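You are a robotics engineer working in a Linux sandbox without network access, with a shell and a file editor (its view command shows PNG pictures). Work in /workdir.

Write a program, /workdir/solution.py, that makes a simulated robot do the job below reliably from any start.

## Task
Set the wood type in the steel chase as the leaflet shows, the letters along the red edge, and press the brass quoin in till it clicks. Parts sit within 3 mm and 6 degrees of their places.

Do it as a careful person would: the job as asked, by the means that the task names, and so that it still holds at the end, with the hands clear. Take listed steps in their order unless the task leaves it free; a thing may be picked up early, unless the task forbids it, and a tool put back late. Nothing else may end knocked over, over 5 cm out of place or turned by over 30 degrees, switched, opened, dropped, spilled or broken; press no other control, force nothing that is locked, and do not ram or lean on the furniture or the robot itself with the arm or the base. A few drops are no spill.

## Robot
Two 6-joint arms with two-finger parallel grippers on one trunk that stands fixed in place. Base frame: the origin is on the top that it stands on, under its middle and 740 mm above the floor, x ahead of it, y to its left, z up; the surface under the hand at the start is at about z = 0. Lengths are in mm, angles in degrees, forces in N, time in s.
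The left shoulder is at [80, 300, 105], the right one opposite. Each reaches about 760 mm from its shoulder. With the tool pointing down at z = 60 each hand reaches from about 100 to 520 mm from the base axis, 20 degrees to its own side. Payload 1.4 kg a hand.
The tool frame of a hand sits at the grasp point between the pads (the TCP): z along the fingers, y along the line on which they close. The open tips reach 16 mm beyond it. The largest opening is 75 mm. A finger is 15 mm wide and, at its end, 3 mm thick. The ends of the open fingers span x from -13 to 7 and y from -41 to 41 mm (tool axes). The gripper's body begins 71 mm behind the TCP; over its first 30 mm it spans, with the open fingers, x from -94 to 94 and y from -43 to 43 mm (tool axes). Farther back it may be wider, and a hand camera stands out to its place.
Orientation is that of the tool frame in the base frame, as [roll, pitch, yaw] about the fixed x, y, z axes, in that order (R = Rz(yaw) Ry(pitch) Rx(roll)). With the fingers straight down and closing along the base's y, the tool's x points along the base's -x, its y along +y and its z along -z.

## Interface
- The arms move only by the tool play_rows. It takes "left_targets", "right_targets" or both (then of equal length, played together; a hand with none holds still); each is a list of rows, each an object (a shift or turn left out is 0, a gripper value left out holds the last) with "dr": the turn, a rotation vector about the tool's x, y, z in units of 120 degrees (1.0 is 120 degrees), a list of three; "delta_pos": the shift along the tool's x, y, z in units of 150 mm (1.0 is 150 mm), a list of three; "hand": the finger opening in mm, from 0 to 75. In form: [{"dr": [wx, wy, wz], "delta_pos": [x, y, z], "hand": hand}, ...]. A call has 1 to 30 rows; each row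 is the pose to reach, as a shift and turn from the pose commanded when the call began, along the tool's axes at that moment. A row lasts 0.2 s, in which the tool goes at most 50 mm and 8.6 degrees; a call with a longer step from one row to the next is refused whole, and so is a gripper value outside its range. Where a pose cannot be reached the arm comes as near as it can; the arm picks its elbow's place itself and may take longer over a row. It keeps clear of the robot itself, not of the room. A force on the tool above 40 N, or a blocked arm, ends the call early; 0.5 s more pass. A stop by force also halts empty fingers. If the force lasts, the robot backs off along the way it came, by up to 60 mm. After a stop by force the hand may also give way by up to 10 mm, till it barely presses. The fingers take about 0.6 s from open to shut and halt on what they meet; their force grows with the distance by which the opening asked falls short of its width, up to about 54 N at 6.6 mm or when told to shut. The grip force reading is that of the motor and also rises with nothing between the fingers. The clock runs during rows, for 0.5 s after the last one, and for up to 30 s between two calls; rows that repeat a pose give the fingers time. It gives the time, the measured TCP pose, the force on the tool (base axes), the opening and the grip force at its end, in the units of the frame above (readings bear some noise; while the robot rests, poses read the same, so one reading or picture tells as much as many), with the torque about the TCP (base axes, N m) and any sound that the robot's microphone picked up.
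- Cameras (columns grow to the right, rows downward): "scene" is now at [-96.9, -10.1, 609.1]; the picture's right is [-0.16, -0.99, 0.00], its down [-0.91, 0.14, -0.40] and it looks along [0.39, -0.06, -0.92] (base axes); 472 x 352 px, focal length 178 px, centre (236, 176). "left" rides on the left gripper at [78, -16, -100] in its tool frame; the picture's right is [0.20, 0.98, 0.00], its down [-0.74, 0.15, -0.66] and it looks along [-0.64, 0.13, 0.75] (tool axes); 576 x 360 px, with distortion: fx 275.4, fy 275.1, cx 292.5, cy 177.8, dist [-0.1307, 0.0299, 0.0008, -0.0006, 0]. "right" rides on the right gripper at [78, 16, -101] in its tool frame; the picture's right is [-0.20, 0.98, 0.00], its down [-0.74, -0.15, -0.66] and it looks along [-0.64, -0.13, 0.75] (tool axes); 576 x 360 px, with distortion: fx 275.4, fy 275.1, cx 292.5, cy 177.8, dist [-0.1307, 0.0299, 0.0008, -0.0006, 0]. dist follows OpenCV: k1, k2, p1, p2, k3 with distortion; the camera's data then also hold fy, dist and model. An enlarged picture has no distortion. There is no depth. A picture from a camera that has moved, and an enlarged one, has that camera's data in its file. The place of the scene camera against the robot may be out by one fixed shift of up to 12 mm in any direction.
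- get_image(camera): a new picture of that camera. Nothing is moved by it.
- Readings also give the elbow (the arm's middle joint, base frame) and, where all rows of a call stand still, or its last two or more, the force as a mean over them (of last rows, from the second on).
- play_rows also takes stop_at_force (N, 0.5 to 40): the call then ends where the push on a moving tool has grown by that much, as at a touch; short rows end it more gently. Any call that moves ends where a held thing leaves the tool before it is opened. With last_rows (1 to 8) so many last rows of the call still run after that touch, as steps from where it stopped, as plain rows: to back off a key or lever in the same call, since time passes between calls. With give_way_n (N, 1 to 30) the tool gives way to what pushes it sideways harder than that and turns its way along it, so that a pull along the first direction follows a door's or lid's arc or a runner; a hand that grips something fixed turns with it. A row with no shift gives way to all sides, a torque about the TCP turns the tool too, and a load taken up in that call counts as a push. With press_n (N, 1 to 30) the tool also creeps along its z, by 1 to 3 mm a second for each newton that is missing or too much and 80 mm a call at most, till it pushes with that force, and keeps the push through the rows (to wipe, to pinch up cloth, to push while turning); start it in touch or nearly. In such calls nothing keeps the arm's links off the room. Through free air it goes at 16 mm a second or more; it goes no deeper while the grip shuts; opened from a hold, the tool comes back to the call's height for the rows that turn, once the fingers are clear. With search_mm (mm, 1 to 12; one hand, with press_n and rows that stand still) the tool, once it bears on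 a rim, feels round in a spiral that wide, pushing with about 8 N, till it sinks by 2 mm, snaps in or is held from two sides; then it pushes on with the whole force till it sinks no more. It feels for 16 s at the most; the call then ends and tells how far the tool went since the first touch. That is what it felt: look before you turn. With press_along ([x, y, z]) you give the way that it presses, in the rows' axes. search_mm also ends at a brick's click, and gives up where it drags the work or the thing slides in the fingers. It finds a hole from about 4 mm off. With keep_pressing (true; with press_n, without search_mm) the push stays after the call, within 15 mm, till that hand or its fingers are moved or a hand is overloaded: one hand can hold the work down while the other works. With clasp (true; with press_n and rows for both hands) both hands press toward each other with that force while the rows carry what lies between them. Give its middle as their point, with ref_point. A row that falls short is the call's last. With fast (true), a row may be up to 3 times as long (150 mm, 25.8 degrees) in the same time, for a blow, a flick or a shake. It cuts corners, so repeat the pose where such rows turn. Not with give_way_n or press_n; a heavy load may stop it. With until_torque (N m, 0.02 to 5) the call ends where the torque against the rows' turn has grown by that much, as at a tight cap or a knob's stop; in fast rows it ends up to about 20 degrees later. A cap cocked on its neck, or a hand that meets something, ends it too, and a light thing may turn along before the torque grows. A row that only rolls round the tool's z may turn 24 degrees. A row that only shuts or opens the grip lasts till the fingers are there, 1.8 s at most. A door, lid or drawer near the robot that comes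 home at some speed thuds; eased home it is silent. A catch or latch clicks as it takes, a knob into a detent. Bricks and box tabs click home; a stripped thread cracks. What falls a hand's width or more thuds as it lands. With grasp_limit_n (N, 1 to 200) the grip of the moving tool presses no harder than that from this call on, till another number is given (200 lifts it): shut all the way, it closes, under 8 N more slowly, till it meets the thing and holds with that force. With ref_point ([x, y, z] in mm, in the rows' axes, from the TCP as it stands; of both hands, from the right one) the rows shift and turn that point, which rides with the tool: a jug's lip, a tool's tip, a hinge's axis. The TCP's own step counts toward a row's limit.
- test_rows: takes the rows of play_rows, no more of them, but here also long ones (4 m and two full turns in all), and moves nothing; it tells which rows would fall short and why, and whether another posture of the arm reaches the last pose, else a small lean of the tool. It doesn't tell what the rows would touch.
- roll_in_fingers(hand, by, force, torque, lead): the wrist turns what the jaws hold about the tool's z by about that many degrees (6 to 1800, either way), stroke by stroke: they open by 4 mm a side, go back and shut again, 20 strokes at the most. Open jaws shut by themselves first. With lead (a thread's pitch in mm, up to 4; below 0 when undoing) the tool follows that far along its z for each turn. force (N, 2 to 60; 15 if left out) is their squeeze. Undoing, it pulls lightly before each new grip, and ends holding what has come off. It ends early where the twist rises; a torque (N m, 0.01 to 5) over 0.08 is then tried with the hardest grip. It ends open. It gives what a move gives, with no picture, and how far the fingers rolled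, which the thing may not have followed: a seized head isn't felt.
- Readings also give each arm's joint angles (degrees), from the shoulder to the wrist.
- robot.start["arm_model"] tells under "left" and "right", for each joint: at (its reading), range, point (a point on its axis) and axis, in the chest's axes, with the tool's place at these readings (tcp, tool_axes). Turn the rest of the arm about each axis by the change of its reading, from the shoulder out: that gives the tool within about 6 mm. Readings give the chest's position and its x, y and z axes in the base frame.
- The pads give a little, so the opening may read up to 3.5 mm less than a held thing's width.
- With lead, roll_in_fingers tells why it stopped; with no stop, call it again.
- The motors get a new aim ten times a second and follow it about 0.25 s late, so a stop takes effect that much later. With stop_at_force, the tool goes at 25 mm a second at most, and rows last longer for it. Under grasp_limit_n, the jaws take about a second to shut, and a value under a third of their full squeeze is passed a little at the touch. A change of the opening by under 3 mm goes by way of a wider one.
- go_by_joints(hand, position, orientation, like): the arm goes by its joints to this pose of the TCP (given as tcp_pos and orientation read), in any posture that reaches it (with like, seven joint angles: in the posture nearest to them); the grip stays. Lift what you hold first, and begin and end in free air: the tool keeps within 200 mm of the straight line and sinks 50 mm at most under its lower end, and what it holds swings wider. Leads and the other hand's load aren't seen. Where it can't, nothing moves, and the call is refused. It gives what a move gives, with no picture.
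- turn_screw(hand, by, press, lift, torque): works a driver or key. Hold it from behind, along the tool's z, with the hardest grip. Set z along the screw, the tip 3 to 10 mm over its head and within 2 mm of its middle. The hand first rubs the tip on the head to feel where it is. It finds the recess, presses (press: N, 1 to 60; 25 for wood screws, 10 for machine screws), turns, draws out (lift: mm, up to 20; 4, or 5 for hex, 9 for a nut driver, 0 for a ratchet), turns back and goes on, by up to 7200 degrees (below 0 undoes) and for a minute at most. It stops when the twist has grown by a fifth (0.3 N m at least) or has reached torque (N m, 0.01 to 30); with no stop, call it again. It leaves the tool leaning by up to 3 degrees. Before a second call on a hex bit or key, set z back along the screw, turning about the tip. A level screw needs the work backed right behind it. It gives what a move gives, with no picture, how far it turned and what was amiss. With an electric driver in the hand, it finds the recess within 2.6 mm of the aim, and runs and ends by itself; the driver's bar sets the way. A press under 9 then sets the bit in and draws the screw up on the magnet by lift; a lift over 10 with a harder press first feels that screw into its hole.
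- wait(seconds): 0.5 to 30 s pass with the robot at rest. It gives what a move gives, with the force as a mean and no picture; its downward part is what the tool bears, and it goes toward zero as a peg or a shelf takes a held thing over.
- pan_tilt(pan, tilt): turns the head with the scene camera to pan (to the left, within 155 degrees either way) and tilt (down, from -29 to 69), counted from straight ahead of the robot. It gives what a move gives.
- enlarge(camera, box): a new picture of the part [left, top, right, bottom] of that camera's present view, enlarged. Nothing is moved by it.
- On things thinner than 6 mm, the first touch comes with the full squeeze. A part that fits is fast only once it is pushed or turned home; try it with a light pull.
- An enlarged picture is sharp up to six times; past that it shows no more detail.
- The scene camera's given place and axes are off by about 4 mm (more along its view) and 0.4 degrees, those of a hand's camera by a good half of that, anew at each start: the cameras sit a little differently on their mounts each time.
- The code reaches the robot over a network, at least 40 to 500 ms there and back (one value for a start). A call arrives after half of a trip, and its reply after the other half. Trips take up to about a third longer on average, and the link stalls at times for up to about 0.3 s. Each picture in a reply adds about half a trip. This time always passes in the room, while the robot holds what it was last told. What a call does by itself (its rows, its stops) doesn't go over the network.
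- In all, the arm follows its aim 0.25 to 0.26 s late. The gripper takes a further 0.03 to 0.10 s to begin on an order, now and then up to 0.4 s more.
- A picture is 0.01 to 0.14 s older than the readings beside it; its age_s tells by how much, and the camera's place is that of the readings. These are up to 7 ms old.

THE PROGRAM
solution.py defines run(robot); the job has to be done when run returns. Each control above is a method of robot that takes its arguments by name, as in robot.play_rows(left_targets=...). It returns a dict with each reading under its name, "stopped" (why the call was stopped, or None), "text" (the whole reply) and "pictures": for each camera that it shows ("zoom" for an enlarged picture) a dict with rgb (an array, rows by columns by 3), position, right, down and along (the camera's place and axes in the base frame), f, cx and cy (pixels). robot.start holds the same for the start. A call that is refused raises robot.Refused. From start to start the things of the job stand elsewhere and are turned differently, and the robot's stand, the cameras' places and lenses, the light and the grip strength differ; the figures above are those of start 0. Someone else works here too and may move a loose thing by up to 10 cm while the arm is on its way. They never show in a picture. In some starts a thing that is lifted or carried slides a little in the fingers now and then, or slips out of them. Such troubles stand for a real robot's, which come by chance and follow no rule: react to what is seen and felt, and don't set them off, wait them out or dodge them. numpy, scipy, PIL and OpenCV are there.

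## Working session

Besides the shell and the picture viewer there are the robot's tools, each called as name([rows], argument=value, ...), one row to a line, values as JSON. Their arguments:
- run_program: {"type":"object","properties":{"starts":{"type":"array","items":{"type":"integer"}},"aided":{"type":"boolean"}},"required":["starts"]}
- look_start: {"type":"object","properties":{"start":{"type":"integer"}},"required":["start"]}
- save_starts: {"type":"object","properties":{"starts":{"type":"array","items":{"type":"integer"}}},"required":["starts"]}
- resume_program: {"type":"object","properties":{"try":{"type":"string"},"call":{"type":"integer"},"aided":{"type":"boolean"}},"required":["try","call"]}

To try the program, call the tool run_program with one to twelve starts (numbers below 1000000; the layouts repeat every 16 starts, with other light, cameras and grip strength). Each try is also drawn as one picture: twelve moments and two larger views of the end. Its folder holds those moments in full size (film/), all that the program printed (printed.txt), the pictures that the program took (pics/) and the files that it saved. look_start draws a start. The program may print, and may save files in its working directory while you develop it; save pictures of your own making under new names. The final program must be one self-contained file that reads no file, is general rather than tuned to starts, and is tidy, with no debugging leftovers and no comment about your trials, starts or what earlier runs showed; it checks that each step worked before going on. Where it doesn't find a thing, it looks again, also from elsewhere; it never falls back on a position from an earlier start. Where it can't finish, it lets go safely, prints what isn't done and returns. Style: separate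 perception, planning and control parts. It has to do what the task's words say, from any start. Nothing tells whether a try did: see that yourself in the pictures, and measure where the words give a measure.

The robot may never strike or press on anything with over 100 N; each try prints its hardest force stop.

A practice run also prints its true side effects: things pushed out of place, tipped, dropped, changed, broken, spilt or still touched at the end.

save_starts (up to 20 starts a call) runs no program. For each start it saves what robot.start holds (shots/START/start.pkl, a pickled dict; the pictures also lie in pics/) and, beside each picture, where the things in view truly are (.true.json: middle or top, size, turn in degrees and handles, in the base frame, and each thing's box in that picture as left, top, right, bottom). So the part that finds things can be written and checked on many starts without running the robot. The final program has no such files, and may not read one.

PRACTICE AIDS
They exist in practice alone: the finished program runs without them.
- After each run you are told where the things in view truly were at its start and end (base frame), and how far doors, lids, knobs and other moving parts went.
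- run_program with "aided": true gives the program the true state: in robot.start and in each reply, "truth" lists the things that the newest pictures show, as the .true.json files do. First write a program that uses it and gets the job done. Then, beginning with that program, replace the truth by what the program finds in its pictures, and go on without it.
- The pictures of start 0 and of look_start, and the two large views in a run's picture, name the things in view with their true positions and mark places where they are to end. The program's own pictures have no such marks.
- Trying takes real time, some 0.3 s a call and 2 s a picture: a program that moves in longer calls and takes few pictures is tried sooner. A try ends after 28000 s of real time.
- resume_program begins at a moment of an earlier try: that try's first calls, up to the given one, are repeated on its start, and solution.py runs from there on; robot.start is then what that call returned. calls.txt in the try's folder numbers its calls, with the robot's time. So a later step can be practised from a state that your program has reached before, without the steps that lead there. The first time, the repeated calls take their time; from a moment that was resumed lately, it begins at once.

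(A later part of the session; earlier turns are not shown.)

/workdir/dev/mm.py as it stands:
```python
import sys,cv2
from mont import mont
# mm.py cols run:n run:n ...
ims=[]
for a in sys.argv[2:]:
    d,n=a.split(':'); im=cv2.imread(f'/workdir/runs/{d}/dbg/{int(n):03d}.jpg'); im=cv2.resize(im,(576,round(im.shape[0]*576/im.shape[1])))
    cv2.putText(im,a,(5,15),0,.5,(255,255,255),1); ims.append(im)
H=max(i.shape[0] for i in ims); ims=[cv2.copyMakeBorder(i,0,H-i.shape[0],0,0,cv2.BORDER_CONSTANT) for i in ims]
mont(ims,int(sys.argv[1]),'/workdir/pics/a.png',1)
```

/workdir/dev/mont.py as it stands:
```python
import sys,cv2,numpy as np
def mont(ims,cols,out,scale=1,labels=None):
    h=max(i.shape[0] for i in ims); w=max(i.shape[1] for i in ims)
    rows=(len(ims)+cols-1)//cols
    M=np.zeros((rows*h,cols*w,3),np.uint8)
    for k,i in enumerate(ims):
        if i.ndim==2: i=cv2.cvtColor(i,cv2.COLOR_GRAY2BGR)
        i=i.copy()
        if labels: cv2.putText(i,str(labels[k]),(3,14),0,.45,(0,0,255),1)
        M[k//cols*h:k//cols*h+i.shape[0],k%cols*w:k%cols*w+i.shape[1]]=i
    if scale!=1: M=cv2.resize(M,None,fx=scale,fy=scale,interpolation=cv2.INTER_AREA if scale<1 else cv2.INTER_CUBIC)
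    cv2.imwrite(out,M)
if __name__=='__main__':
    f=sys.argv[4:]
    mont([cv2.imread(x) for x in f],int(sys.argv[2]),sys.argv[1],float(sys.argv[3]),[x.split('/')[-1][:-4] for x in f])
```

```bash
cd /workdir; cat src/pa_job.py; cat dev/dbg.py
```

```text
# ======================================================================================
# The job: what to do next, as judged by what is seen
# ======================================================================================


def attempt(action, *arguments):
    """Does something and tells whether that went well; nothing that goes wrong in it ends the job."""
    try:
        action(*arguments)
    except Exception as error:
        print(f"Going on after this: {error}.")
        trace('TROUBLE', error, error=error)
        return False
    return True


class Job:
    """Fills the slots of the forme in their order."""

    PATIENCE = 30           # steps that one slot may take
    ASIDE = (0, -50, 55)    # how far the arms are turned outward for a survey

    def __init__(self, robot):
        self.arms = [Arm(robot, side) for side in ("left", "right")]
        self.eyes = Eyes(robot, self.arms)
        self.hands = Hands(self.arms, self.eyes)
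        self.barred = []        # grasps that were tried for this slot: arm, tool pose
        self.steps, self.pushes, self.checks = Counter(), Counter(), Counter()      # at each count of set parts
        self.mishaps = 0        # steps in a row that went wrong
        self.looks = 0          # that were taken in search of a part since one was last in a hand
        self.is_check_due = False

    @property
    def scene(self):
        return self.eyes.scene

    @property
    def count(self):
        return len(self.scene.placed) if self.scene else 0

    @property
    def slot(self):
        return self.scene.due if self.scene else SLOTS[0]

    @property
    def candidates(self):
        """The loose parts of the kind that is due, once the chase is found too."""
        return [part for part in self.scene.loose if part.kind is self.slot.kind] if self.scene and self.scene.chase else []

    def _fold(self, near, far):
        """Has the arms park turned outward by these angles: those that stand by the mat, and the others."""
        middle = self.scene.mat.pose[1, 3] if self.scene else 0
        self.hands.parks = {arm: arm.kinematics.folded(arm.outward * (near if arm.outward * middle > -30 else far))
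                            for arm in self.arms}

    def _survey(self, outward):
        self._fold(outward, 0)
        self.hands.park(self.arms)
        self.eyes.survey()

    def take_stock(self):
        """Surveys the table, with the arms turned aside in other ways while they may hide something."""
        for outward in self.ASIDE:
            attempt(self._survey, outward)
            if self.scene and self.scene.chase and not self.scene.missing:
                return

    def _looks(self):
        """Ever wider looks: about the hand, from the head, at what is in doubt, and all over the table."""
        if self.hands.active and self.scene.chase:
            spot = self.hands.active.pose[:3, 3]
            yield partial(self.hands.scan, spot)
            if self.scene.chase.distance(spot) < 100:
                yield lambda: self.hands.look_into(self.setter(), self.slot)
        yield from (partial(self._survey, outward) for outward in self.ASIDE)
        if self.scene:
            yield from (partial(self.hands.scan, part.middle) for part in self.scene.doubtful)
            spots = list(apply(self.scene.mat.pose, raster((-190, -60, 80), range(-350, 351, 140), [0])))
            while spots:
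                spots.sort(key=lambda spot: np.sum(norm(self.scene.unseen - spot, axis=1) < 100))
                yield partial(self.hands.scan, spots.pop())

    def search(self):
        """Looks till the chase and the part that is due are found; after a false find, it goes on from there."""
        for look in itertools.islice(self._looks(), min(self.looks, 5), None):
            self.looks += 1
            attempt(look)
            if self.candidates:
                return
        self.looks = 0
        self.steps[self.count] += self.PATIENCE // 3
        raise Trouble(f"the {self.slot.kind.name if self.scene and self.scene.chase else 'chase'} isn't to be seen")

    def plan(self, part, slot):
        """The part to move next, and how: this one or, where no hand gets at it, one in its way."""
        def movers():
            yield part, slot
            yield from ((other, None) for other in blockers(self.scene, self.hands.parks, part, slot, self.barred))

        for mover, goal in movers():
            for near, far in ((25, 0), (60, 60)):
                self._fold(near, far)
                move = Planner(self.scene, self.hands.parks, mover, goal, self.barred).next_move()
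                if move:
                    return mover, move
        self.barred = []
        self.scene.loose.remove(part)
        self.hands.scan(part.middle)
        raise Trouble(f"no hand can take hold of the {part.kind.name}")

    def move(self, part, slot):
        part, move = self.plan(part, slot)
        arm = move.grasp.arm
        trace('== move', part.kind.name, part.middle.round(), arm.side, 'set' if move.rest is None else apply(move.rest, part.kind.middle).round(), round(move.cost, 1), 'lean', round(lean_of(part.pose @ move.grasp.pose)), move.grasp.skew)
        if arm not in self.hands.calibrated:
            self.hands.take_turn(arm)       # what it learns there may call for another plan
            return
        self.barred.append((arm, move.grasp.tool_at(part.pose)))
        self.hands.pick(part, move.grasp)
        if arm.held:
            self.looks = 0
        if arm.held and move.rest is None:
            self.pushes[self.count], self.is_check_due = 0, self.count > 0      # if it doesn't go in
            self.hands.set_part(arm, slot)
            self.is_check_due = False
        elif arm.held:
            self.hands.put_down(arm, move.rest, move.grasp.opening)

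    def put_away(self, arm, slot):
        """Frees a hand whose move went wrong."""
        part = replace(arm.held, pose=arm.pose @ arm.held.pose)
        grasp = Grasp(arm, inverse(arm.held.pose), np.ptp(arm.held.corners[:, 1]), opening=75)
        for goal in (slot if slot and slot.kind is part.kind else None, None) if self.mishaps < 4 else ():
            move = Planner(self.scene, self.hands.parks, part, goal).next_rest(grasp)
            if move:
                return self.hands.put_down(arm, move.rest, move.grasp.opening)
        return self.hands.drop_gently(arm)

    def setter(self):
        """The arm that works best at the slot that is due."""
        setters = setting_costs(Space(self.scene, self.hands.parks), self.scene.chase, self.arms, self.slot)
        if not setters:
            raise Trouble("no arm reaches the chase")
        return min(setters, key=lambda arm: setters[arm] - 2 * (arm is self.hands.active))

    def check_row(self):
        """Makes sure of the last row; after a few tries it is left as it is."""
        self.checks[self.count] += 1
        if self.checks[self.count] <= 3:
            self.hands.check_row()
        else:
            print(f"The {PARTS[self.count - 1].name} and its row couldn't be made sure of.")
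        self.is_check_due = False

    def work_on(self, part, slot):
        """Brings a part one step nearer to its slot, or counts it as set."""
        scene, pushes = self.scene, self.pushes[self.count]
        lag, holds = slot.lag(part, scene.chase), slot.holds(part, scene.chase)
        trace('step', self.count, part.kind.name, lag and round(lag, 1), pushes)
        if slot.overhang(part, scene.chase):
            self.hands.push_off_bar(self.setter(), part, slot)
        elif lag is None or pushes >= 3 and not holds:
            strays = [other for other in scene.loose if other is not part and scene.is_in_chase(other)]
            self.move(*((strays[-1], None) if strays else (part, slot)))
        elif pushes < 3 and part.kind is QUOIN and not (pushes and holds and self.hands.clicked):
            self.pushes[self.count] += 1
            self.hands.press(self.setter(), part, slot)
        elif pushes < 3 and part.kind is not QUOIN and lag > (2 if slot.row else 3.5):
            self.pushes[self.count] += 1
            self.hands.push_home(self.setter(), part, slot)
        else:
            scene.loose.remove(part)
            scene.placed.append(part)
            self.barred, self.is_check_due = [], slot.ends_row and not (slot.kind is QUOIN and self.hands.clicked)

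    def remoteness(self, part):
        """How far a part is from the slot that is due; a doubtful one counts as much farther."""
        return norm(self.slot.offset(part, self.scene.chase)[:3]) * (1 if part.is_sure else 4)

    def step(self):
        """Does the one thing that is due."""
        holding = [arm for arm in self.arms if arm.held]
        if holding:
            self.put_away(holding[0], self.slot)
        elif self.is_check_due:
            self.check_row()
        elif not self.candidates:
            self.search()
        else:
            self.work_on(min(self.candidates, key=self.remoteness), self.slot)

    def recover(self):
        """Brings the working hand clear after a step that went wrong."""
        arm = self.hands.active
        if arm:
            arm.relax()
            self.hands.rise(arm)
            if self.mishaps > 2 and not arm.held:
                self.hands.park([arm])

    def finish(self):
        """Lets go, clears the hands, and tells what isn't done."""
        for arm in self.arms:
            if arm.held:
                attempt(self.put_away, arm, None)
            if arm.held:
                attempt(self.hands.drop_gently, arm)
        self._fold(25, 0)
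        attempt(self.hands.park, self.arms)
        if self.slot:
            print("Not done. Not set:", ", ".join(kind.name for kind in PARTS[self.count:]))
        elif not self.hands.clicked:
            print("Not sure to be done: the quoin was pressed down, but no click was heard.")
        else:
            print("The forme is set, and the quoin has clicked.")

    def run(self):
        for arm in self.arms:
            arm.sync()
        self.take_stock()
        while self.steps[self.count] < self.PATIENCE and (self.slot or self.is_check_due):
            self.steps[self.count] += 1
            self.mishaps = 0 if attempt(self.step) else self.mishaps + 1
            if self.mishaps:
                attempt(self.recover)
        self.finish()


def run(robot):
    Job(robot).run()
import S, cv2, numpy as np, os, time, pickle, traceback
np.set_printoptions(suppress=True,linewidth=200,precision=2)
N=[0]; R=[None]; LIMIT=[1e9]
class Limit(BaseException): pass
def overlay(view,things):
    im=np.clip(view.rgb[...,::-1],0,255).astype(np.uint8).copy(); im[~view.clear]=(im[~view.clear]*[.8,.8,1]).astype(np.uint8)
    for th in things:
        for p in view.project(S.edges_in(view,th.kind,th.pose).points):
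            if abs(p).max()<5000: cv2.circle(im,tuple(np.round(p).astype(int).tolist()),1,(0,255,0),-1)
    return im
def trace(*a,pic=None,error=None):
    tag=''
    if error is not None and not isinstance(error,S.Trouble): tag=traceback.format_exc()[-1200:]; print('BUG',tag)
    if pic:
        N[0]+=1; os.makedirs('dbg',exist_ok=True); tag=f'#{N[0]}'
        cv2.imwrite(f'dbg/{N[0]:03d}.jpg',overlay(*pic))
        v=pic[0]; w=object.__new__(S.View); w.__dict__={k:x for k,x in v.__dict__.items() if k not in('colours','tones','raw_tones','blue')}; w.rgb=np.clip(v.rgb,0,255).astype(np.uint8)
        sc=R[0].job.scene if R[0] and R[0].job else None
        pickle.dump((a,w,[(t.kind.name,t.pose) for t in pic[1]],sc and (sc.mat.pose,[(t.kind.name,t.pose,t.score) for t in sc.things],len(sc.placed))),open(f'dbg/{N[0]:03d}.pkl','wb'))
    with open('trace.txt','a') as f: print(f'[{R[0].n}]' if R[0] else '',*a,tag,file=f)
class Count:
    def __init__(s,r): s.r=r; s.n=0; s.start=r.start; s.Refused=r.Refused; s.job=None; s.truth=None; R[0]=s
    def __getattr__(s,k):
        if k.startswith('__'): raise AttributeError(k)
        f=getattr(s.r,k)
        def g(**a):
            s.n+=1; r=f(**a); s.last=r
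            if r.get('truth'): s.truth=r['truth']
            if 'time_s' in r: s.t=r['time_s']
            import re
            m=re.search(r'(?im)^.*(heard).*$',r.get('text',''))
            if m: trace('SOUND',m.group(0)[:200])
            if k=='test_rows' and 'short' in r['text']: trace('TEST',len(next(iter(a.values()))),r['text'][:330].replace('\n',' | '))
            if s.n>=LIMIT[0]: raise Limit()
            return r
        return g
KI={k.name:k for k in S.KINDS+[S.CHASE]}
class P(pickle.Pickler):
    def persistent_id(s,o):
        if isinstance(o,Count): return 'robot'
        if isinstance(o,S.Kind): return o.name
class U(pickle.Unpickler):
    def persistent_load(s,i): return R[0] if i=='robot' else KI[i]
_step=S.Job.step
def step(self):
    R[0].job=self; os.makedirs('ck',exist_ok=True)
    for a in self.arms: a.reply={k:v for k,v in a.reply.items() if k!='pictures'}
    with open(f'ck/{R[0].n}.pkl','wb') as f: P(f).dump(self)
    return _step(self)
S.Job.step=step
S.trace=trace
def drops(p,kinds,tilt,seed):
    """emulate slips: let go somewhere in a carry"""
    rng=np.random.default_rng(seed); rj=S.Arm.run_joints; tv=S.Hands._travel; st={'n':0,'last':None}
    def travel(self,arm,target,opening=None,**k):
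        if arm.held and (not kinds or arm.held.kind.name in kinds) and st.get(arm.held.kind.name,0)<1 and rng.random()<p:
            st[arm.held.kind.name]=st.get(arm.held.kind.name,0)+1; st['last']=arm
        return tv(self,arm,target,opening,**k)
    def run_joints(self,path,free=True,opening=None):
        if st['last'] is not self: return rj(self,path,free,opening)
        st['last']=None; path=list(path); k=int(rng.integers(1,len(path)+2)); path=(path+[path[-1]]*3)[:k+2]
        cm=[self.kinematics.forward(a+self.bias) for a in path][:28]
        if tilt and len(cm)<17:
            ax=np.array([1,0,0]) if not self.held.kind.is_block or rng.random()<.5 else np.array([0,1,0]); sg=rng.choice([-1,1])
            ex=[S.shifted(cm[-1],S.EZ*4*i)@S.pose_of(rotation=S.turn(ax*sg*6.5*i)) for i in range(1,7)]
            k=len(cm)+7; cm=cm+ex+[ex[-1]]*3+ex[-2::-2]; cm=cm[:len(cm)-3]
        rows=self._rows(cm,None); L=rows[self.side+'_targets']
        for r in L[min(k,len(L))-1:]: r['hand']=self.opening+25
        self.robot.play_rows(**rows); self.command=cm[-1]; self.aim=self.goal=self.kinematics.solve(cm[-1])
        trace('DROP',self.held.kind.name,k,len(path))
        self.play([self.command],0)
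    S.Hands._travel=travel; S.Arm.run_joints=run_joints
def upgrade(job):
    from collections import Counter
    if isinstance(job.steps,int): job.steps,job.pushes,job.checks,job.is_check_due=Counter(),Counter({job.count:job.pushes}),Counter(),False
    job.steps.clear(); job.__dict__.setdefault('mishaps',0); job.__dict__.setdefault('looks',0); job.hands.__dict__.setdefault('trails',{a:[] for a in job.arms})
def main(robot,ck=None,drop=None,limit=1e9):
    LIMIT[0]=limit
    if drop: drops(*(tuple(drop)+(False,))[:3],int(abs(robot.start['left_tcp_pos'][0]*10+robot.start['right_tcp_pos'][2]*1000)))
    robot=Count(robot); t0=time.process_time()
    try:
        if ck:
            job=U(open(ck,'rb')).load(); robot.n=int(os.path.basename(ck)[:-4]); upgrade(job)
            sync=S.Arm.sync; cnt=[0]
            def skip(self):
                cnt[0]+=1
                if cnt[0]>2: sync(self)
            S.Job.take_stock=lambda s:None
            S.Arm.sync=skip; job.run()
        else: S.run(robot)
    except Limit: print('limit')
    except Exception: print(traceback.format_exc()[-1500:]); trace(traceback.format_exc())
    import resource; print('calls',robot.n,'cpu',round(time.process_time()-t0),'MB',resource.getrusage(0).ru_maxrss//1024)
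```

```bash
cd /workdir; sed -n 1,135p runs/034_start80/trace.txt | cut -c1-170
```

```text
[1] sync True 
[2] sync True 
[25] seed [308. 238.  20.] 1.0 word 0.79 [310. 241.  16.] 0 
[25] seed [ 277. -298.   20.] 1.0 bat 0.88 [ 282. -300.   16.] 0 
[25] seed [ 220. -218.   20.] 1.0 pumpkin 0.9 [ 222. -218.   16.] 0 
[25] seed [ 424. -217.   20.] 1.0 Y 0.86 [ 426. -218.   16.] 0 
[25] seed [179. 123.  20.] 0.96 K 0.89 [180. 124.  16.] 0 
[25] seed [ 427. -269.   20.] 0.95 S 0.81 [ 430. -271.   16.] 0 
[25] seed [145.  40.  20.] 0.91 quoin 0.68 [169.  57.  16.] 0 
[25] seed [ 150. -238.   20.] 0.76 P 0.88 [ 159. -242.   14.] 18 
[25] seed [432.  56.  20.] 0.68 strip 0.77 [421.  57.  15.] 0 
[25] seed [110. -46.  20.] 0.5 O 0.87 [113. -46.  10.] 0 
[25] survey 20 ['O', 'strip'] #1
[48] seed [ 318. -419.   20.] 0.61 strip 0.72 [ 342. -445.   15.] 0 
[48] survey 20 ['O'] #2
[71] seed [ 145. -298.   20.] 0.86 O 0.87 [ 152. -312.   10.] 0 
[71] survey 20 [] #3
[71] step 0 Y None 0 
[71] == move Y [ 426. -218.   16.] right [ 406. -173.   16.] 6.3 lean 10 0 
[75] fingers right [-1.6 -2.2 -3.3] 
[76] look right (array([ -0.5, -10.3,   1. ]), np.True_) 
[76] step 0 Y None 0 
[76] == move Y [ 426. -218.   16.] right [ 366. -233.   16.] 6.3 lean 0 0 
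[79] look right (array([ 0.4, -2.6, -0.8]), np.True_) 
[80] inspect Y 0.92 [-0.3  0.4  0.   0.   0.  -0.3] #4
[82]    settle 0 [-0.2 -0.8  0.2 -0.1 -0.   0.2] 
[83]    settle 0 [-0.4  0.2  0.8 -0.1 -0.   0.2] 
[84] gripped 22.0 23.0 53.9 
[88] look right (array([ 0.6,  1.8, -0.1]), True) 
[89] fit_held 0.91 [ 2.1  0.  -1.1] across -1.2 swing -1.9 
[89] held Y 0.91 21.8 #5
[93]    settle 3 [-0.4 -0.3 -1.7  0.  -0.1 -0.2] 
[97] step 0 Y None 0 
[97] == move Y [ 365. -233.   16.] right set 1.8 lean 0 0.0 
[100] look right (array([-0.5,  0.3,  0.6]), True) 
[101] inspect Y 0.92 [-2.3  1.8  0.   0.  -0.  -0.2] #6
[103]    settle 0 [-1.2  0.4 -0.2  0.1  0.1  0.1] 
[104]    settle 0 [-0.4  0.7  0.3  0.   0.1  0. ] 
[105] gripped 26.8 28 54.0 
[109] look right (array([-0.7,  0. ,  0.2]), True) 
[109] chase 0.68 [ 0.38 -0.13 -0.   -0.   -0.    0.04] #7
[110] fit_held 0.88 [ 1.4 -0.  -0.5] across -0.9 swing -1.0 
[110] held Y 0.88 26.8 #8
[113]    settle 2 [-0.1 -0.1 -1.5 -0.5  0.2  0.1] 
[114]    settle 0 [-0.3  0.3 -0.6 -0.5  0.4 -0.1] 
[115] down [ 0.2 -2.2 -1.  -0.3 -0.3 -0.2] [0.3 0.  5.3] 
[116] to edge [ 0.5 -1.7 -0.8 -0.3 -0.3 -0.1] [-1.3 -1.1  0.4] 
[120] look right (array([ 0.2,  0.1, -0.1]), True) 
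[120] chase 0.67 [ 0.02 -0.03  0.    0.   -0.   -0.02] #9
[121] check Y 0.91 [ 0.2 -0.3  0.   0.   0.1  0.2] #10
[121] step 0 Y 0.3 0 
[121] step 1 K None 0 
[121] == move K [180. 124.  16.] left [286.  47.  16.] 6.6 lean 0 0 
[127] fingers left [-1.5 -0.3 -4. ] 
[128] look left (array([ 4.8, -4.2,  1.4]), np.True_) 
[128] step 1 K None 0 
[128] == move K [180. 124.  16.] left [286.  47.  16.] 6.6 lean 0 0 
[131] look left (array([ 0.1,  1.3, -1.2]), True) 
[132] inspect K 0.92 [ 0.2  0.1  0.2 -0.1 -0.6 -0.7] #11
[134]    settle 0 [-1.1  0.3 -1.7  0.4  0.5  0.4] 
[135]    settle 0 [ 0.1  0.1 -0.1  0.3  0.2 -0.1] 
[136] gripped 20.6 21.5 54.2 
[140] look left (array([ 1.1, -1.2, -0. ]), True) 
[141] fit_held 0.89 [ 0.1 -0.2 -1.6] across 0.8 swing -0.1 
[141] held K 0.89 20.6 #12
[146]    settle 3 [-1.3  1.8 -1.2  0.3  0.3 -0. ] 
[150] step 1 K None 0 
[150] == move K [285.  48.  16.] right set 1.9 lean 0 0.0 
[156] look right (array([0.4, 0.1, 0.6]), True) 
[157] inspect K 0.92 [-0.2  0.3  0.   0.   0.   0.2] #13
[160]    settle 1 [-0.7 -0.3 -1.1 -0.1  0.1 -0. ] 
[163]    settle 2 [-0.2  0.  -1.4 -0.2  0.1  0.2] 
[164] gripped 26.9 28 54.0 
[167] DROP K 18 11 
[168] TROUBLE the K slipped out of the right hand 
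[172] look right (array([0.6, 1.4, 0.6]), True) 
[172] chase 0.78 [-0.26  0.36 -0.    0.   -0.   -0.05] #14
[173] row #15
[173]    in row Y 0.9 [ 0.4 -0.3  0.   0.   0.  -0.2] 
[176] look right (array([ 0.1, -0.4, -0.1]), True) 
[177]    flat/raised 0.23 0.27 [-1.5  0.   0.2 -2.5  1.6 -4.1] 
[177]    flat/raised 0.23 0.24 [ 0.3  0.1 -0.4 -4.3 -2.2 -0. ] 
[177] seed [ 293. -106.   20.] 0.98 K 0.39 [ 291. -109.   20.] 90 
[177]    flat/raised 0.23 0.27 [-1.5  0.   0.2 -2.5  1.6 -4.1] 
[177]    flat/raised 0.23 0.24 [ 0.3  0.1 -0.4 -4.3 -2.2 -0. ] 
[177] seed [285. -94.  20.] 0.5 K 0.37 [ 291. -109.   20.] 90 
[177]    flat/raised 0.23 0.27 [-1.5  0.   0.2 -2.5  1.6 -4.1] 
[177]    flat/raised 0.23 0.24 [ 0.3  0.1 -0.4 -4.3 -2.2 -0. ] 
[177] seed [ 305. -111.   20.] 0.46 K 0.38 [ 291. -109.   20.] 90 
[177]    flat/raised 0.23 0.27 [-1.5  0.   0.2 -2.5  1.6 -4.1] 
[177]    flat/raised 0.23 0.24 [ 0.3  0.1 -0.4 -4.3 -2.2 -0. ] 
[177] seed [ 280. -110.   20.] 0.37 K 0.38 [ 291. -109.   20.] 90 
[177]    flat/raised 0.23 0.27 [-1.5  0.   0.2 -2.5  1.6 -4.1] 
[177]    flat/raised 0.23 0.24 [ 0.3  0.1 -0.4 -4.3 -2.2 -0. ] 
[177] seed [ 293. -120.   20.] 0.28 K 0.39 [ 295. -111.   20.] 90 
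[177] scan [ 257. -127.    6.] 1 ['K'] #16
[200]    flat/raised 0.04 0.06 [-0.2  0.7 -0.8  2.1  0.8  0.3] 
[200]    flat/raised 0.04 0.05 [-1.4 -0.9 -1.7 -2.1  4.1 -0.9] 
[200] seed [ 295. -108.   20.] 0.99 O 0.36 [ 292. -108.   23.] 62 
[200]    flat/raised 0.04 0.06 [-0.2  0.7 -0.8  2.1  0.8  0.3] 
[200]    flat/raised 0.04 0.05 [-1.4 -0.9 -1.7 -2.1  4.1 -0.9] 
[200] seed [ 310. -115.   20.] 0.57 K 0.37 [ 296. -111.   24.] 78 
[200]    flat/raised 0.04 0.06 [-0.2  0.7 -0.8  2.1  0.8  0.3] 
[200]    flat/raised 0.04 0.05 [-1.4 -0.9 -1.7 -2.1  4.1 -0.9] 
[200] seed [283. -99.  20.] 0.52 pumpkin 0.51 [ 289. -105.   24.] 90 
[200] survey 20 ['K'] #17
[223] survey 20 ['K'] #18
[246] rejudge pumpkin 0.9 0 -> pumpkin 0.89 [ 222. -218.   16.] 0 
[246]    flat/raised 0.05 0.05 [-0.1  0.5  0.1  1.4 -0.1  0.1] 
[246]    flat/raised 0.04 0.05 [-0.   0.7  5.6  1.7 -2.   0.8] 
[246] rejudge pumpkin 0.51 90 -> K 0.47 [ 291. -110.   23.] 90 
[246] survey 20 [] #19
[246] step 1 K None 0 
[246] == move K [ 291. -110.   23.] right [ 366. -233.   16.] 9.1 lean 38 0 
[249] look right (array([ 1.1,  1.1, -0.2]), True) 
[250] inspect K 0.24 [-0.1 -2.9  0.   0.  -0.  -7.4] #20
[250]    flat/raised 0.3 0.36 [-1.7 -0.4  4.5 -3.4  0.5  3.4] 
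[250]    flat/raised 0.25 0.31 [ 1.9 -1.2  5.6 -4.3  2.3 -3. ] 
[250] rival pumpkin 0.5 [   3.4    1.1   -7.9  106.6   80.3 -106.8] #21
[273]    flat/raised 0.05 0.06 [-0.7  0.4 -1.3  1.4  1.7 -0.4] 
[273]    flat/raised 0.04 0.05 [-0.4  0.6  4.7  1.  -2.4  1.3] 
[273] seed [ 295. -108.   20.] 0.99 K 0.4 [ 292. -108.   23.] 117 
[273]    flat/raised 0.05 0.06 [-0.7  0.4 -1.3  1.4  1.7 -0.4] 
[273]    flat/raised 0.04 0.05 [-0.4  0.6  4.7  1.  -2.4  1.3] 
[273] seed [ 310. -115.   20.] 0.57 K 0.39 [ 296. -111.   24.] 78 
[273]    flat/raised 0.05 0.06 [-0.7  0.4 -1.3  1.4  1.7 -0.4] 
[273]    flat/raised 0.04 0.05 [-0.4  0.6  4.7  1.  -2.4  1.3] 
[273] seed [283. -99.  20.] 0.52 K 0.49 [ 294. -108.   20.] 90 
[273] survey 20 [] #22
[273] step 1 K None 0 
[273] == move K [ 294. -108.   20.] right [ 406. -113.   17.] 18.4 lean 10 0 
[277] look right (array([-0.2, -0.5,  0.1]), True) 
[278] inspect K 0.24 [-0.4  3.   0.  -0.   0.   4.7] #23
[278]    flat/raised 0.25 0.27 [ 0.3  0.1  0.2  0.7 -1.  -0.6] 
[278]    flat/raised 0.32 0.32 [ 0.2  0.7 -0.8  0.3 -1.3 -1.3] 
```

```bash
cd /workdir; cat src/p8_eyes.py src/p4_scene.py
```

```text
# ======================================================================================
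# Control: taking pictures, and keeping the scene and the arms' models up to date
# ======================================================================================


class Eyes:
    """Looks through the head's camera and those of the hands."""

    SHARP = 1.7     # pixels per mm that it takes to tell the parts apart

    def __init__(self, robot, arms):
        self.robot, self.arms = robot, arms
        self.scene = None
        self.head = None        # the true pose of the scene camera

    def _enlarged(self, camera, whole, corner, size):
        view = take_picture(self.robot, camera, [*corner, *(corner + size)])
        view.pose = whole.pose
        match_exposure([view], whole)
        return view

    def _tiles(self, camera, whole, points):
        """Enlarged pictures that cover some points of a whole one."""
        pixels = np.clip(whole.project(points), 0, whole.size)
        size = np.round(whole.size / np.clip(self.SHARP / whole.scale(points.mean(0)), 1, 6))
        low = np.minimum(pixels.min(0), whole.size - size)
        high = np.maximum(pixels.max(0) - size, low)
        counts = np.ceil((high - low) / (size - 2)).astype(int) + 1
        return [self._enlarged(camera, whole, corner, size) for corner in raster(*map(np.linspace, low, high, counts))]

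    def _hide_arms(self, view):
        for arm in self.arms:
            for start, end, radius in arm.kinematics.bones(arm.angles):
                view.hide(np.vstack([start + BALL * (radius + 10), end + BALL * (radius + 10)]))

    def _hide_hand(self, arm, view, with_part=True):
        tool = view.pose @ inverse(arm.mount)
        for hull in hand_hulls(arm.opening):
            view.hide(apply(tool, hull))
        if with_part and arm.held:
            view.hide((apply(tool, arm.held.corners)[:, None] + 2 * BALL).reshape(-1, 3))

    def survey(self):
        """Goes over the whole table with the scene camera."""
        whole = take_picture(self.robot, "scene")
        if self.scene:
            whole.pose = self.head
        self._hide_arms(whole)
        mat = self.scene.mat.pose if self.scene else sight_mat(whole)
        if mat is None:
            return
        low, high = (0, mat[1, 3] - 500), (TABLE[1][0], mat[1, 3] + 500)
        tiles = self._tiles("scene", whole, box_corners([*low, 0], [*high, 30]))
        for tile in tiles:
            self._hide_arms(tile)
        if not self.scene:
            mat = find_mat(whole, tiles, mat)
            if mat is None:
                return
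            self.scene, self.head = Scene(mat), whole.pose
        top = top_view(tiles, low, high, LEVEL, 1.5)
        self.scene.take_in(top)
        trace('survey', len(tiles), [k.name for k in self.scene.missing], pic=(top, self.scene.things))

    def look(self, arm):
        """A picture by the arm's camera; where the mat shows, the arm learns its true pose from it."""
        view = arm.view()
        self._hide_hand(arm, view)
        expected, doubt = view.eye.copy(), arm.model.error_doubt(arm.angles, arm.senses)[:2, :2]
        camera = locate_on_grid([view], self.scene.mat.pose)
        if camera is not None:
            view.pose = camera
            anchored = anchor(view, self.scene, expected, doubt)
            arm.fix(view.pose, anchored)
        trace('look', arm.side, ((view.eye - expected).round(1), anchored) if camera is not None else 'NOT LOCATED')
        return view

    def zoom(self, arm, whole, points, with_part=True):
        """An enlarged picture of some points of the hand's last view."""
        pixels = whole.project(points)
        size = np.round(np.clip(max((np.ptp(pixels, axis=0) + 40) / whole.size), 0.25, 1) * whole.size)
        corner = np.clip((pixels.min(0) + pixels.max(0) - size) / 2, 0, whole.size - size)
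        view = self._enlarged(arm.side, whole, corner, size)
        view.cast = whole.cast
        self._hide_hand(arm, view, with_part)
        return view

    def _top(self, views, spot, reach):
        top = top_view(views, spot[:2] - reach, spot[:2] + reach, LEVEL, 1.5)
        top.cast = views[0].cast
        return top

    def review(self, whole, spot):
        """Brings the parts about a spot up to date."""
        if whole.pose[2, 2] < -0.4:
            self.scene.review(self._top([whole], spot, 130), whole)

    def scan(self, arm, spot):
        """Looks closely over the area about a spot."""
        whole = self.look(arm)
        tiles = self._tiles(arm.side, whole, spot + box_corners([-90, -90, 0], [90, 90, 0]))
        for tile in tiles:
            tile.cast = whole.cast
            self._hide_hand(arm, tile)
        top = self._top([whole, *tiles], spot, 130)
        self.scene.take_in(top)
        trace('scan', spot.round(), len(tiles), [k.name for k in self.scene.missing], pic=(top, self.scene.things))

    def find_fingers(self, arm):
        """Measures how the camera sits on the hand, by the open fingers; they need a plain background."""
        view = self.zoom(arm, arm.view(), apply(arm.pose, box_corners([0, -50, 0], [10, 50, 32])))
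        view.pose = arm.given_mount
        mount = mount_from_fingers(view, arm.opening)
        if mount is not None:
            arm.mount = mount
        trace('fingers', arm.side, None if mount is None else step_between(arm.given_mount, mount)[:3].round(1))
        return mount is not None

    def inspect(self, arm, part):
        """Measures a loose part from close by, and reviews what lies about it.
        Gives the part that is found in its place, if any."""
        scene, whole = self.scene, self.look(arm)
        scene.loose.remove(part)
        ground, others = scene.ground, scene.things
        view = self.zoom(arm, whole, part.corners)
        rough = fit_resting(whole, part.kind, part.pose, ground, others, 3)
        seen = fit_resting(view, part.kind, rough.pose, ground, others, 1.2)
        trace('inspect', part.kind.name, round(seen.score, 2), step_between(part.pose, seen.pose).round(1), pic=(view, [seen]))
        if seen.score < 0.85 or seen.tilt > 45 or not seen.kind.is_block:
            rival = identify(Finder(self._top([whole, view], part.middle, 110), ground), whole, part.middle, scene, seen)
            rival = best_of([rival, fit_resting(view, rival.kind, rival.pose, ground, others, 1.2)])
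            trace('rival', rival.kind.name, round(rival.score, 2), step_between(part.pose, rival.pose).round(1), pic=(whole, [rival]))
            if rival.score > seen.score + 0.04:
                seen = rival
        if seen.kind is S and seen.is_sure and seen.tilt < 45:
            seen = right_way_round(view, seen)
        if seen.score > 0.48 and scene.admits(seen):
            scene.loose.append(seen)
        seen.range = 0      # the whole picture has nothing to add
        self.review(whole, part.middle)
        return seen if seen in scene.loose else None

    def measure_held(self, arm, whole):
        """Fits the part in the fingers anew."""
        tool = whole.pose @ inverse(arm.mount)
        view = self.zoom(arm, whole, apply(tool, arm.held.corners), with_part=False)
        seen = fit_held(view, arm.held.kind, tool, tool @ arm.held.pose)
        trace('held', seen.kind.name, round(seen.score, 2), arm.opening, pic=(view, [seen]))
        arm.held = replace(seen, pose=inverse(tool) @ seen.pose)

    def see_chase(self, arm):
        """Measures the chase anew; gives the picture."""
        scene, whole = self.scene, self.look(arm)
        seen = fit_chase(whole, scene.chase.pose, scene.around(scene.chase))
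        trace('chase', round(seen.score, 2), step_between(scene.chase.pose, seen.pose).round(2), pic=(whole, [seen]))
        if seen.score < 0.42:
            seen = find_chase(self._top([whole], scene.chase.middle, 200))
            if seen is None:
                raise Trouble("the chase isn't where it was")
        scene.move_chase(seen)
        return whole

    def _keep(self, seen, whole):
        """Goes by a fit in the chase where it is good enough; else looks for what is there."""
        if seen.score > 0.42:
            self.scene.loose.append(seen)
        else:
            self.review(whole, seen.middle)

    def check(self, arm, part, slot):
        """Measures a part that was left in or near its slot; it is forgotten where it doesn't show."""
        scene, whole = self.scene, self.see_chase(arm)
        scene.loose.remove(part)
        view = self.zoom(arm, whole, part.corners)
        seen = fit_in_chase(view, part, scene.chase.pose @ slot.pose, scene.things)
        trace('check', part.kind.name, round(seen.score, 2), slot.offset(seen, scene.chase).round(1), pic=(view, [seen]))
        self._keep(seen, whole)

    def check_row(self, arm):
        """Measures the last row anew. A part that has left its slot counts as loose again, as do those after it."""
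        scene, whole = self.scene, self.see_chase(arm)
        view = self.zoom(arm, whole, scene.chase.corners)
        filled = SLOTS[:len(scene.placed)]
        trace('row', pic=(view, scene.placed))
        for index, (part, slot) in enumerate(zip(scene.placed, filled)):
            if slot.row < filled[-1].row:
                continue
            home, others = scene.chase.pose @ slot.pose, scene.around(part)
            if part.kind.is_block:
                seen = fit_in_chase(view, part, home, others)
            else:
                seen = fit_from_the_side(view, part.kind, home, others)
            trace('   in row', part.kind.name, round(seen.score, 2), slot.offset(seen, scene.chase).round(1))
            if seen.score < 0.3 or not slot.holds(seen, scene.chase):
                scene.loose += scene.placed[index + 1:]
                del scene.placed[index:]
                self._keep(seen, whole)
                return
@dataclass
class Scene:
    """All that is known of the table."""
    mat: Mat
    chase: Thing = None
    loose: list = field(default_factory=list)       # parts that lie about
    placed: list = field(default_factory=list)      # parts that are set, in the forme's order

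    @property
    def things(self):
        return [self.chase, *self.loose, *self.placed] if self.chase else self.loose

    @property
    def ground(self):
        return Ground(self.mat, [self.chase, *self.placed] if self.chase else [])

    @property
    def leaflet_foot(self):
        return self.mat.pose[0, 3] + MAT_SIZE[0] / 2 + LEAFLET_GAP

    @cached_property
    def unseen(self):
        """The places on and about the mat that no top view has shown yet."""
        return apply(self.mat.pose, raster(range(-260, 141, 20), range(-420, 421, 20), [10]))

    @property
    def due(self):
        """The slot that is to be filled next; None when all are."""
        return next(iter(SLOTS[len(self.placed):]), None)

    @property
    def unset_kinds(self):
        return list(dict.fromkeys(PARTS[len(self.placed):]))

    @property
    def missing(self):
        """The kinds of the parts that are neither set nor known to lie anywhere."""
        return list((Counter(PARTS) - Counter(part.kind for part in self.loose + self.placed)).elements())

    @property
    def doubtful(self):
        """The loose parts that matched poorly, seem to have fallen over, or are more than there are of their kind."""
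        surplus = Counter(part.kind for part in self.loose + self.placed) - Counter(PARTS)
        return [part for part in self.loose if not part.is_sure or part.tilt > 45 or part.kind in surplus]

    def around(self, thing):
        return [other for other in self.things if other is not thing]

    def admits(self, part):
        """Whether a sighting is good enough to go by, and isn't of a thing already known."""
        return (part.score > 0.4 and part.middle[0] > TABLE[0][0] + 15
                and all(other.distance(part.middle) > 1 for other in self.things))

    def is_in_chase(self, part):
        return self.chase.covers(apply(part.pose, part.kind.edges.points), -3).any()

    def move_chase(self, chase):
        """Takes in a new pose of the chase; the type in it goes along."""
        for part in self.placed:
            part.pose = chase.pose @ inverse(self.chase.pose) @ part.pose
        self.chase = chase

    def review(self, top, view):
        """Forgets the parts that have left this view, judges the doubtful ones anew where it is as near as
        their last one, and finds those that are new in it."""
        self.loose = [part for part in self.loose if not is_gone(view, part, self.around(part))]
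        finder = Finder(top, self.ground)
        for part in self.doubtful:
            if norm(part.middle - view.eye) < 1.1 * part.range and is_in_plain_view(view, part) and is_in_plain_view(top, part):
                self.loose.remove(part)
                seen = identify(finder, view, part.middle, self, part)
                trace('rejudge', part.kind.name, round(part.score, 2), round(part.tilt), '->', seen.kind.name, round(seen.score, 2), seen.middle.round(), round(seen.tilt))
                if self.admits(seen):
                    self.loose.append(seen)
        find_parts(finder, view, self)

    def take_in(self, top):
        """The same for a wide top view, in which the chase is looked for too."""
        self.unseen = self.unseen[~top.shows(top.project(self.unseen))]
        chase = find_chase(top)
        if chase and (not self.chase or np.greater(gap_between(chase.pose, self.chase.pose), (4, 3)).any()
                      and chase.score > match(top, CHASE, self.chase.pose) + 0.2):
            self.move_chase(chase)
        if self.chase:
            self.review(top, top)


def anchor(view, scene, expected, doubt):
    """Shifts a located view by whole grid cells till the scene shows where it is known to be, weighed
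    against the expected place of its eye and that one's covariance. Tells whether it is beyond doubt."""
    if np.trace(doubt) < 2.5 ** 2 and norm((view.eye - expected)[:2]) < 3.5:
        return True
    cells, scale = 5, 0.5
    middle = view.on_level(view.size * [0.5, 0.35], MAT_TOP)[:2].clip(view.eye[:2] - 200, view.eye[:2] + 200)
    top = top_view([view], middle - 160, middle + 160, MAT_TOP, scale)
    step = round(GRID * scale)
    drawn = np.full(top.size[::-1] + 2 * cells * step, -1, np.float32)
    outlines = [(scene.mat.corners, 1)]
    for points, value in outlines + [(thing.corners, -1) for thing in scene.things]:
        pixels = np.round(top.project(points)).astype(np.int32) + cells * step
        cv2.fillConvexPoly(drawn, cv2.convexHull(pixels), value)
    seen = np.float32(np.where(top.blue, 1, -1) * top.clear)
    agreement = cv2.matchTemplate(drawn, seen, cv2.TM_CCORR)[::step, ::step].ravel()
    shifts = GRID * np.array(list(itertools.product(range(cells, -cells - 1, -1), repeat=2))) @ scene.mat.pose[:3, :2].T
    misses = (view.eye + shifts - expected)[:, :2]
    surprise = ((misses @ np.linalg.inv(2 * doubt + 4 * np.eye(2))) * misses).sum(1)
    merits = agreement / 40 - surprise / 2
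    view.pose = shifted(view.pose, shifts[merits.argmax()])
    return np.diff(np.sort(merits)[-2:])[0] > 4
```

```bash
cd /workdir; grep -n -E "== move|DROP|TROUBLE|in row|check |inspect|rival" runs/034_start80/trace.txt | sed -n 22,140p | cut -c1-150; python3 dev/mm.py 2 034_start80:16 034_start80:20 034_start80:21 034_start80:23
```

```text
140:[282] inspect K 0.21 [-1.1  1.5 -0.   0.   0.   5. ] #25
143:[282] rival P 0.34 [ -3.2   7.8 -14.  -77.9  45.   -3.6] #26
148:[290] TROUBLE the right arm was stopped: out of reach 
179:[331] == move K [ 291. -108.   20.] right [ 406. -113.   17.] 18.6 lean 10 0 
181:[335] inspect K 0.29 [-1.8  0.5 -0.   0.   0.   6.6] #36
184:[335] rival K 0.41 [ -5.3  14.7 -10.8 -86.6  27.   22. ] #37
205:[349] check K 0.25 [ 0.1 -0.8 -0.   0.   0.  -2.8] #39
211:[349] == move K [ 292. -107.   20.] right [ 406. -113.   17.] 18.5 lean 0 0 
213:[353] inspect K 0.31 [-2.2  1.1 -0.   0.  -0.   9.1] #40
216:[353] rival K 0.37 [ -16.   -16.8   -0.  -132.5  121.9   -0. ] #41
253:[386] == move K [ 294. -114.   20.] right [ 406. -113.   17.] 18.6 lean 0 0 
255:[390] inspect K 0.22 [  5.6  -2.4   7.2   0.7 -20.1  -3.7] #49
258:[390] rival K 0.37 [-10.7  21.1 -10.7 -86.9  27.   25. ] #50
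281:[399] TROUBLE the right arm was stopped: out of reach 
299:[423] == move K [ 294. -114.   20.] right [ 406. -113.   17.] 19.2 lean 10 0 
301:[427] inspect K 0.05 [ -1.    5.3  17.5  76.6 -70.5  17.3] #57
304:[427] rival K 0.4 [-13.8  -9.8   0.    0.   -0.  174.6] #58
312:[427] == move K [ 292. -108.   20.] right [ 406. -113.   17.] 18.2 lean 10 0 
314:[431] inspect K 0.32 [ 0.9 -3.7 -0.  -0.  -0.   1.7] #59
317:[431] rival K 0.32 [ 0.9 -3.5 -0.  -0.  -0.   3.6] #60
328:[431] == move K [ 292. -106.   26.] left [ 406. -113.   17.] 18.0 lean 9 0 
330:[437] inspect K 0.48 [ 0.  -2.1 -0.  -1.5  1.2  2.1] #61
333:[437] rival K 0.34 [  7.   23.9 -25.4 142.8 -52.8  13.4] #62
344:[459] == move K [ 405. -114.   17.] right [ 366. -233.   16.] 8.4 lean 38 0 
346:[465] inspect K 0.0 [-3.   1.6 -0.   0.   0.  -0.3] #64
347:[465] rival K -0.0 [ -16.3    5.   -10.8  -24.2 -114.   114. ] #65
352:[469] == move K [363. -29.  19.] right [406. -73.  17.] 18.8 lean 38 0 
354:[473] inspect K 0.65 [ 0.   0.1 -0.  -0.   0.   0.7] #67
355:[473] rival K 0.65 [ 0.   0.1 -0.  -0.   0.   0.6] #68
365:[492] == move K [407. -72.  17.] left [286.  47.  16.] 10.0 lean 38 0 
367:[498] inspect K 0.29 [-2.  -1.7 -0.   0.  -0.  -0.3] #70
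368:[498] rival K 0.58 [  -1.7   -1.4  -10.7    1.7 -126.5 -126.5] #71
370:[498] == move K [405. -83.  16.] right set 1.9 lean 0 0.0 
372:[504] inspect K 0.18 [-0.3  2.4 -0.  -0.   0.  -1. ] #72
373:[504] rival K 0.65 [ -0.1  -8.3  10.7  -2.2 126.7 126.8] #73
375:[504] == move K [405. -81.  17.] left [286.  47.  16.] 10.1 lean 38 0 
377:[510] inspect K 0.89 [-0.1  0.1 -0.  -0.  -0.   0.1] #74
378:[510] rival K 0.89 [-0.1  0.1 -0.  -0.   0.   0.1] #75
387:[526] == move K [284.  45.  16.] right set 2.2 lean 0 0.0 
389:[532] inspect K 0.91 [ 1.7  3.2  0.   0.  -0.  -0. ] #77
403:[554] check K 0.91 [ 1.  -0.5  0.   0.   0.1  0.2] #81
406:[554] == move O [113. -46.  10.] right [ 406. -153.   16.] 6.4 lean 10 0 
408:[558] inspect O 0.88 [ 0.  -0.4 -0.   0.  -0.   0. ] #82
420:[577] == move O [ 408. -153.   16.] right set 1.7 lean 0 0.0 
422:[581] inspect O 0.92 [-0.2  0.8  0.   0.   0.  -0.3] #84
436:[602] check O 0.91 [ 1.1 -0.4  0.   0.   0.1 -0.5] #88
439:[602] == move O [ 152. -312.   10.] right [ 406. -153.   16.] 10.9 lean 29 0 
441:[606] inspect O 0.92 [-0.1 -0.1  0.   0.   0.  -0.1] #89
451:[624] == move O [ 405. -153.   16.] right set 1.7 lean 0 0.0 
453:[628] inspect O 0.92 [ 1.3  3.6  0.   0.   0.  -0.3] #91
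467:[653] check O 0.92 [ 0.3 -0.4  0.   0.   0.1  0.1] #95
470:[653] == move P [ 159. -242.   14.] left [286.  47.  16.] 10.1 lean 30 0 
472:[659] inspect P 0.85 [-0.1  0.3  0.  -0.  -0.1  0.4] #96
473:[659] rival P 0.85 [-0.1  0.3  0.   0.  -0.1  0.4] #97
477:[667] DROP P 14 7 
481:[672] STOP stopped in row 4 (left hand): the force on the tool passed its limit at 44 N (the readings are from after the stop); the commanded pose
483:[673] TROUBLE the left arm was stopped: stopped in row 4 (left hand): the force on the tool passed its limit at 44 N (the readings are from after 
489:[688] == move P [285.  46.  16.] right set 1.8 lean 0 0.0 
491:[694] inspect P 0.92 [ 0.9  1.5  0.  -0.   0.  -0.3] #100
494:[705] TROUBLE the hand didn't get to the P 
496:[707] == move P [286.  47.  16.] right [ 406. -133.   16.] 6.3 lean 10 0 
498:[711] inspect P 0.91 [-0.3 -0.3 -0.   0.  -0.   0.5] #101
507:[734] == move P [ 407. -132.   16.] right set 1.8 lean 0 0.0 
509:[738] inspect P 0.9 [-0.8  0.   0.  -0.  -0.  -1. ] #103
524:[761] check P 0.92 [-4.9 -0.4  1.1  0.4  1.   0.7] #107
526:[761] == move P [ 296. -141.   20.] right set 3.0 lean 1 0.0 
528:[765] inspect P 0.21 [-0.6 27.7 31.2 89.   1.1  0.4] #108
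531:[765] rival P 0.88 [ 0.2 -0.2 -0.4 -1.  -0.3  0.1] #109
547:[787] check P 0.92 [-2.3 -0.4  0.   0.   0.1  0.3] #113
550:[787] == move S [ 430. -271.   16.] right [ 406. -173.   16.] 6.7 lean 20 0 
552:[791] inspect S 0.9 [-0.4 -0.   0.   0.   0.  -0.7] #114
555:[791] == move S [ 430. -271.   16.] right [ 386. -293.   16.] 6.7 lean 20 0 
557:[795] inspect S 0.91 [ 0.1  0.5  0.  -0.  -0.  -0.4] #115
567:[817] == move S [ 386. -293.   16.] right set 1.7 lean 0 0.0 
569:[821] inspect S 0.93 [ 0.8 -0.   0.   0.  -0.   0.5] #117
584:[847] check S 0.94 [-0.1 -0.7  0.   0.1  0.  -0.3] #121
590:[851]    in row Y 0.13 [-2.5  2.1  6.2  1.3  2.6 -0. ] 
679:[1013] TROUBLE the Y isn't to be seen 
748:[1164] TROUBLE the Y isn't to be seen 
764:[1215] == move O [ 296. -101.   19.] right [ 386. -233.   16.] 7.3 lean 0 0 
766:[1219] inspect O 0.92 [-0.1  0.2  0.   0.   0.   0.1] #172
793:[1318] == move O [ 297. -124.   19.] right [ 366. -333.   16.] 6.3 lean 0 0 
795:[1324] inspect O 0.92 [-0.   0.   0.   0.   0.  -0.3] #179
```

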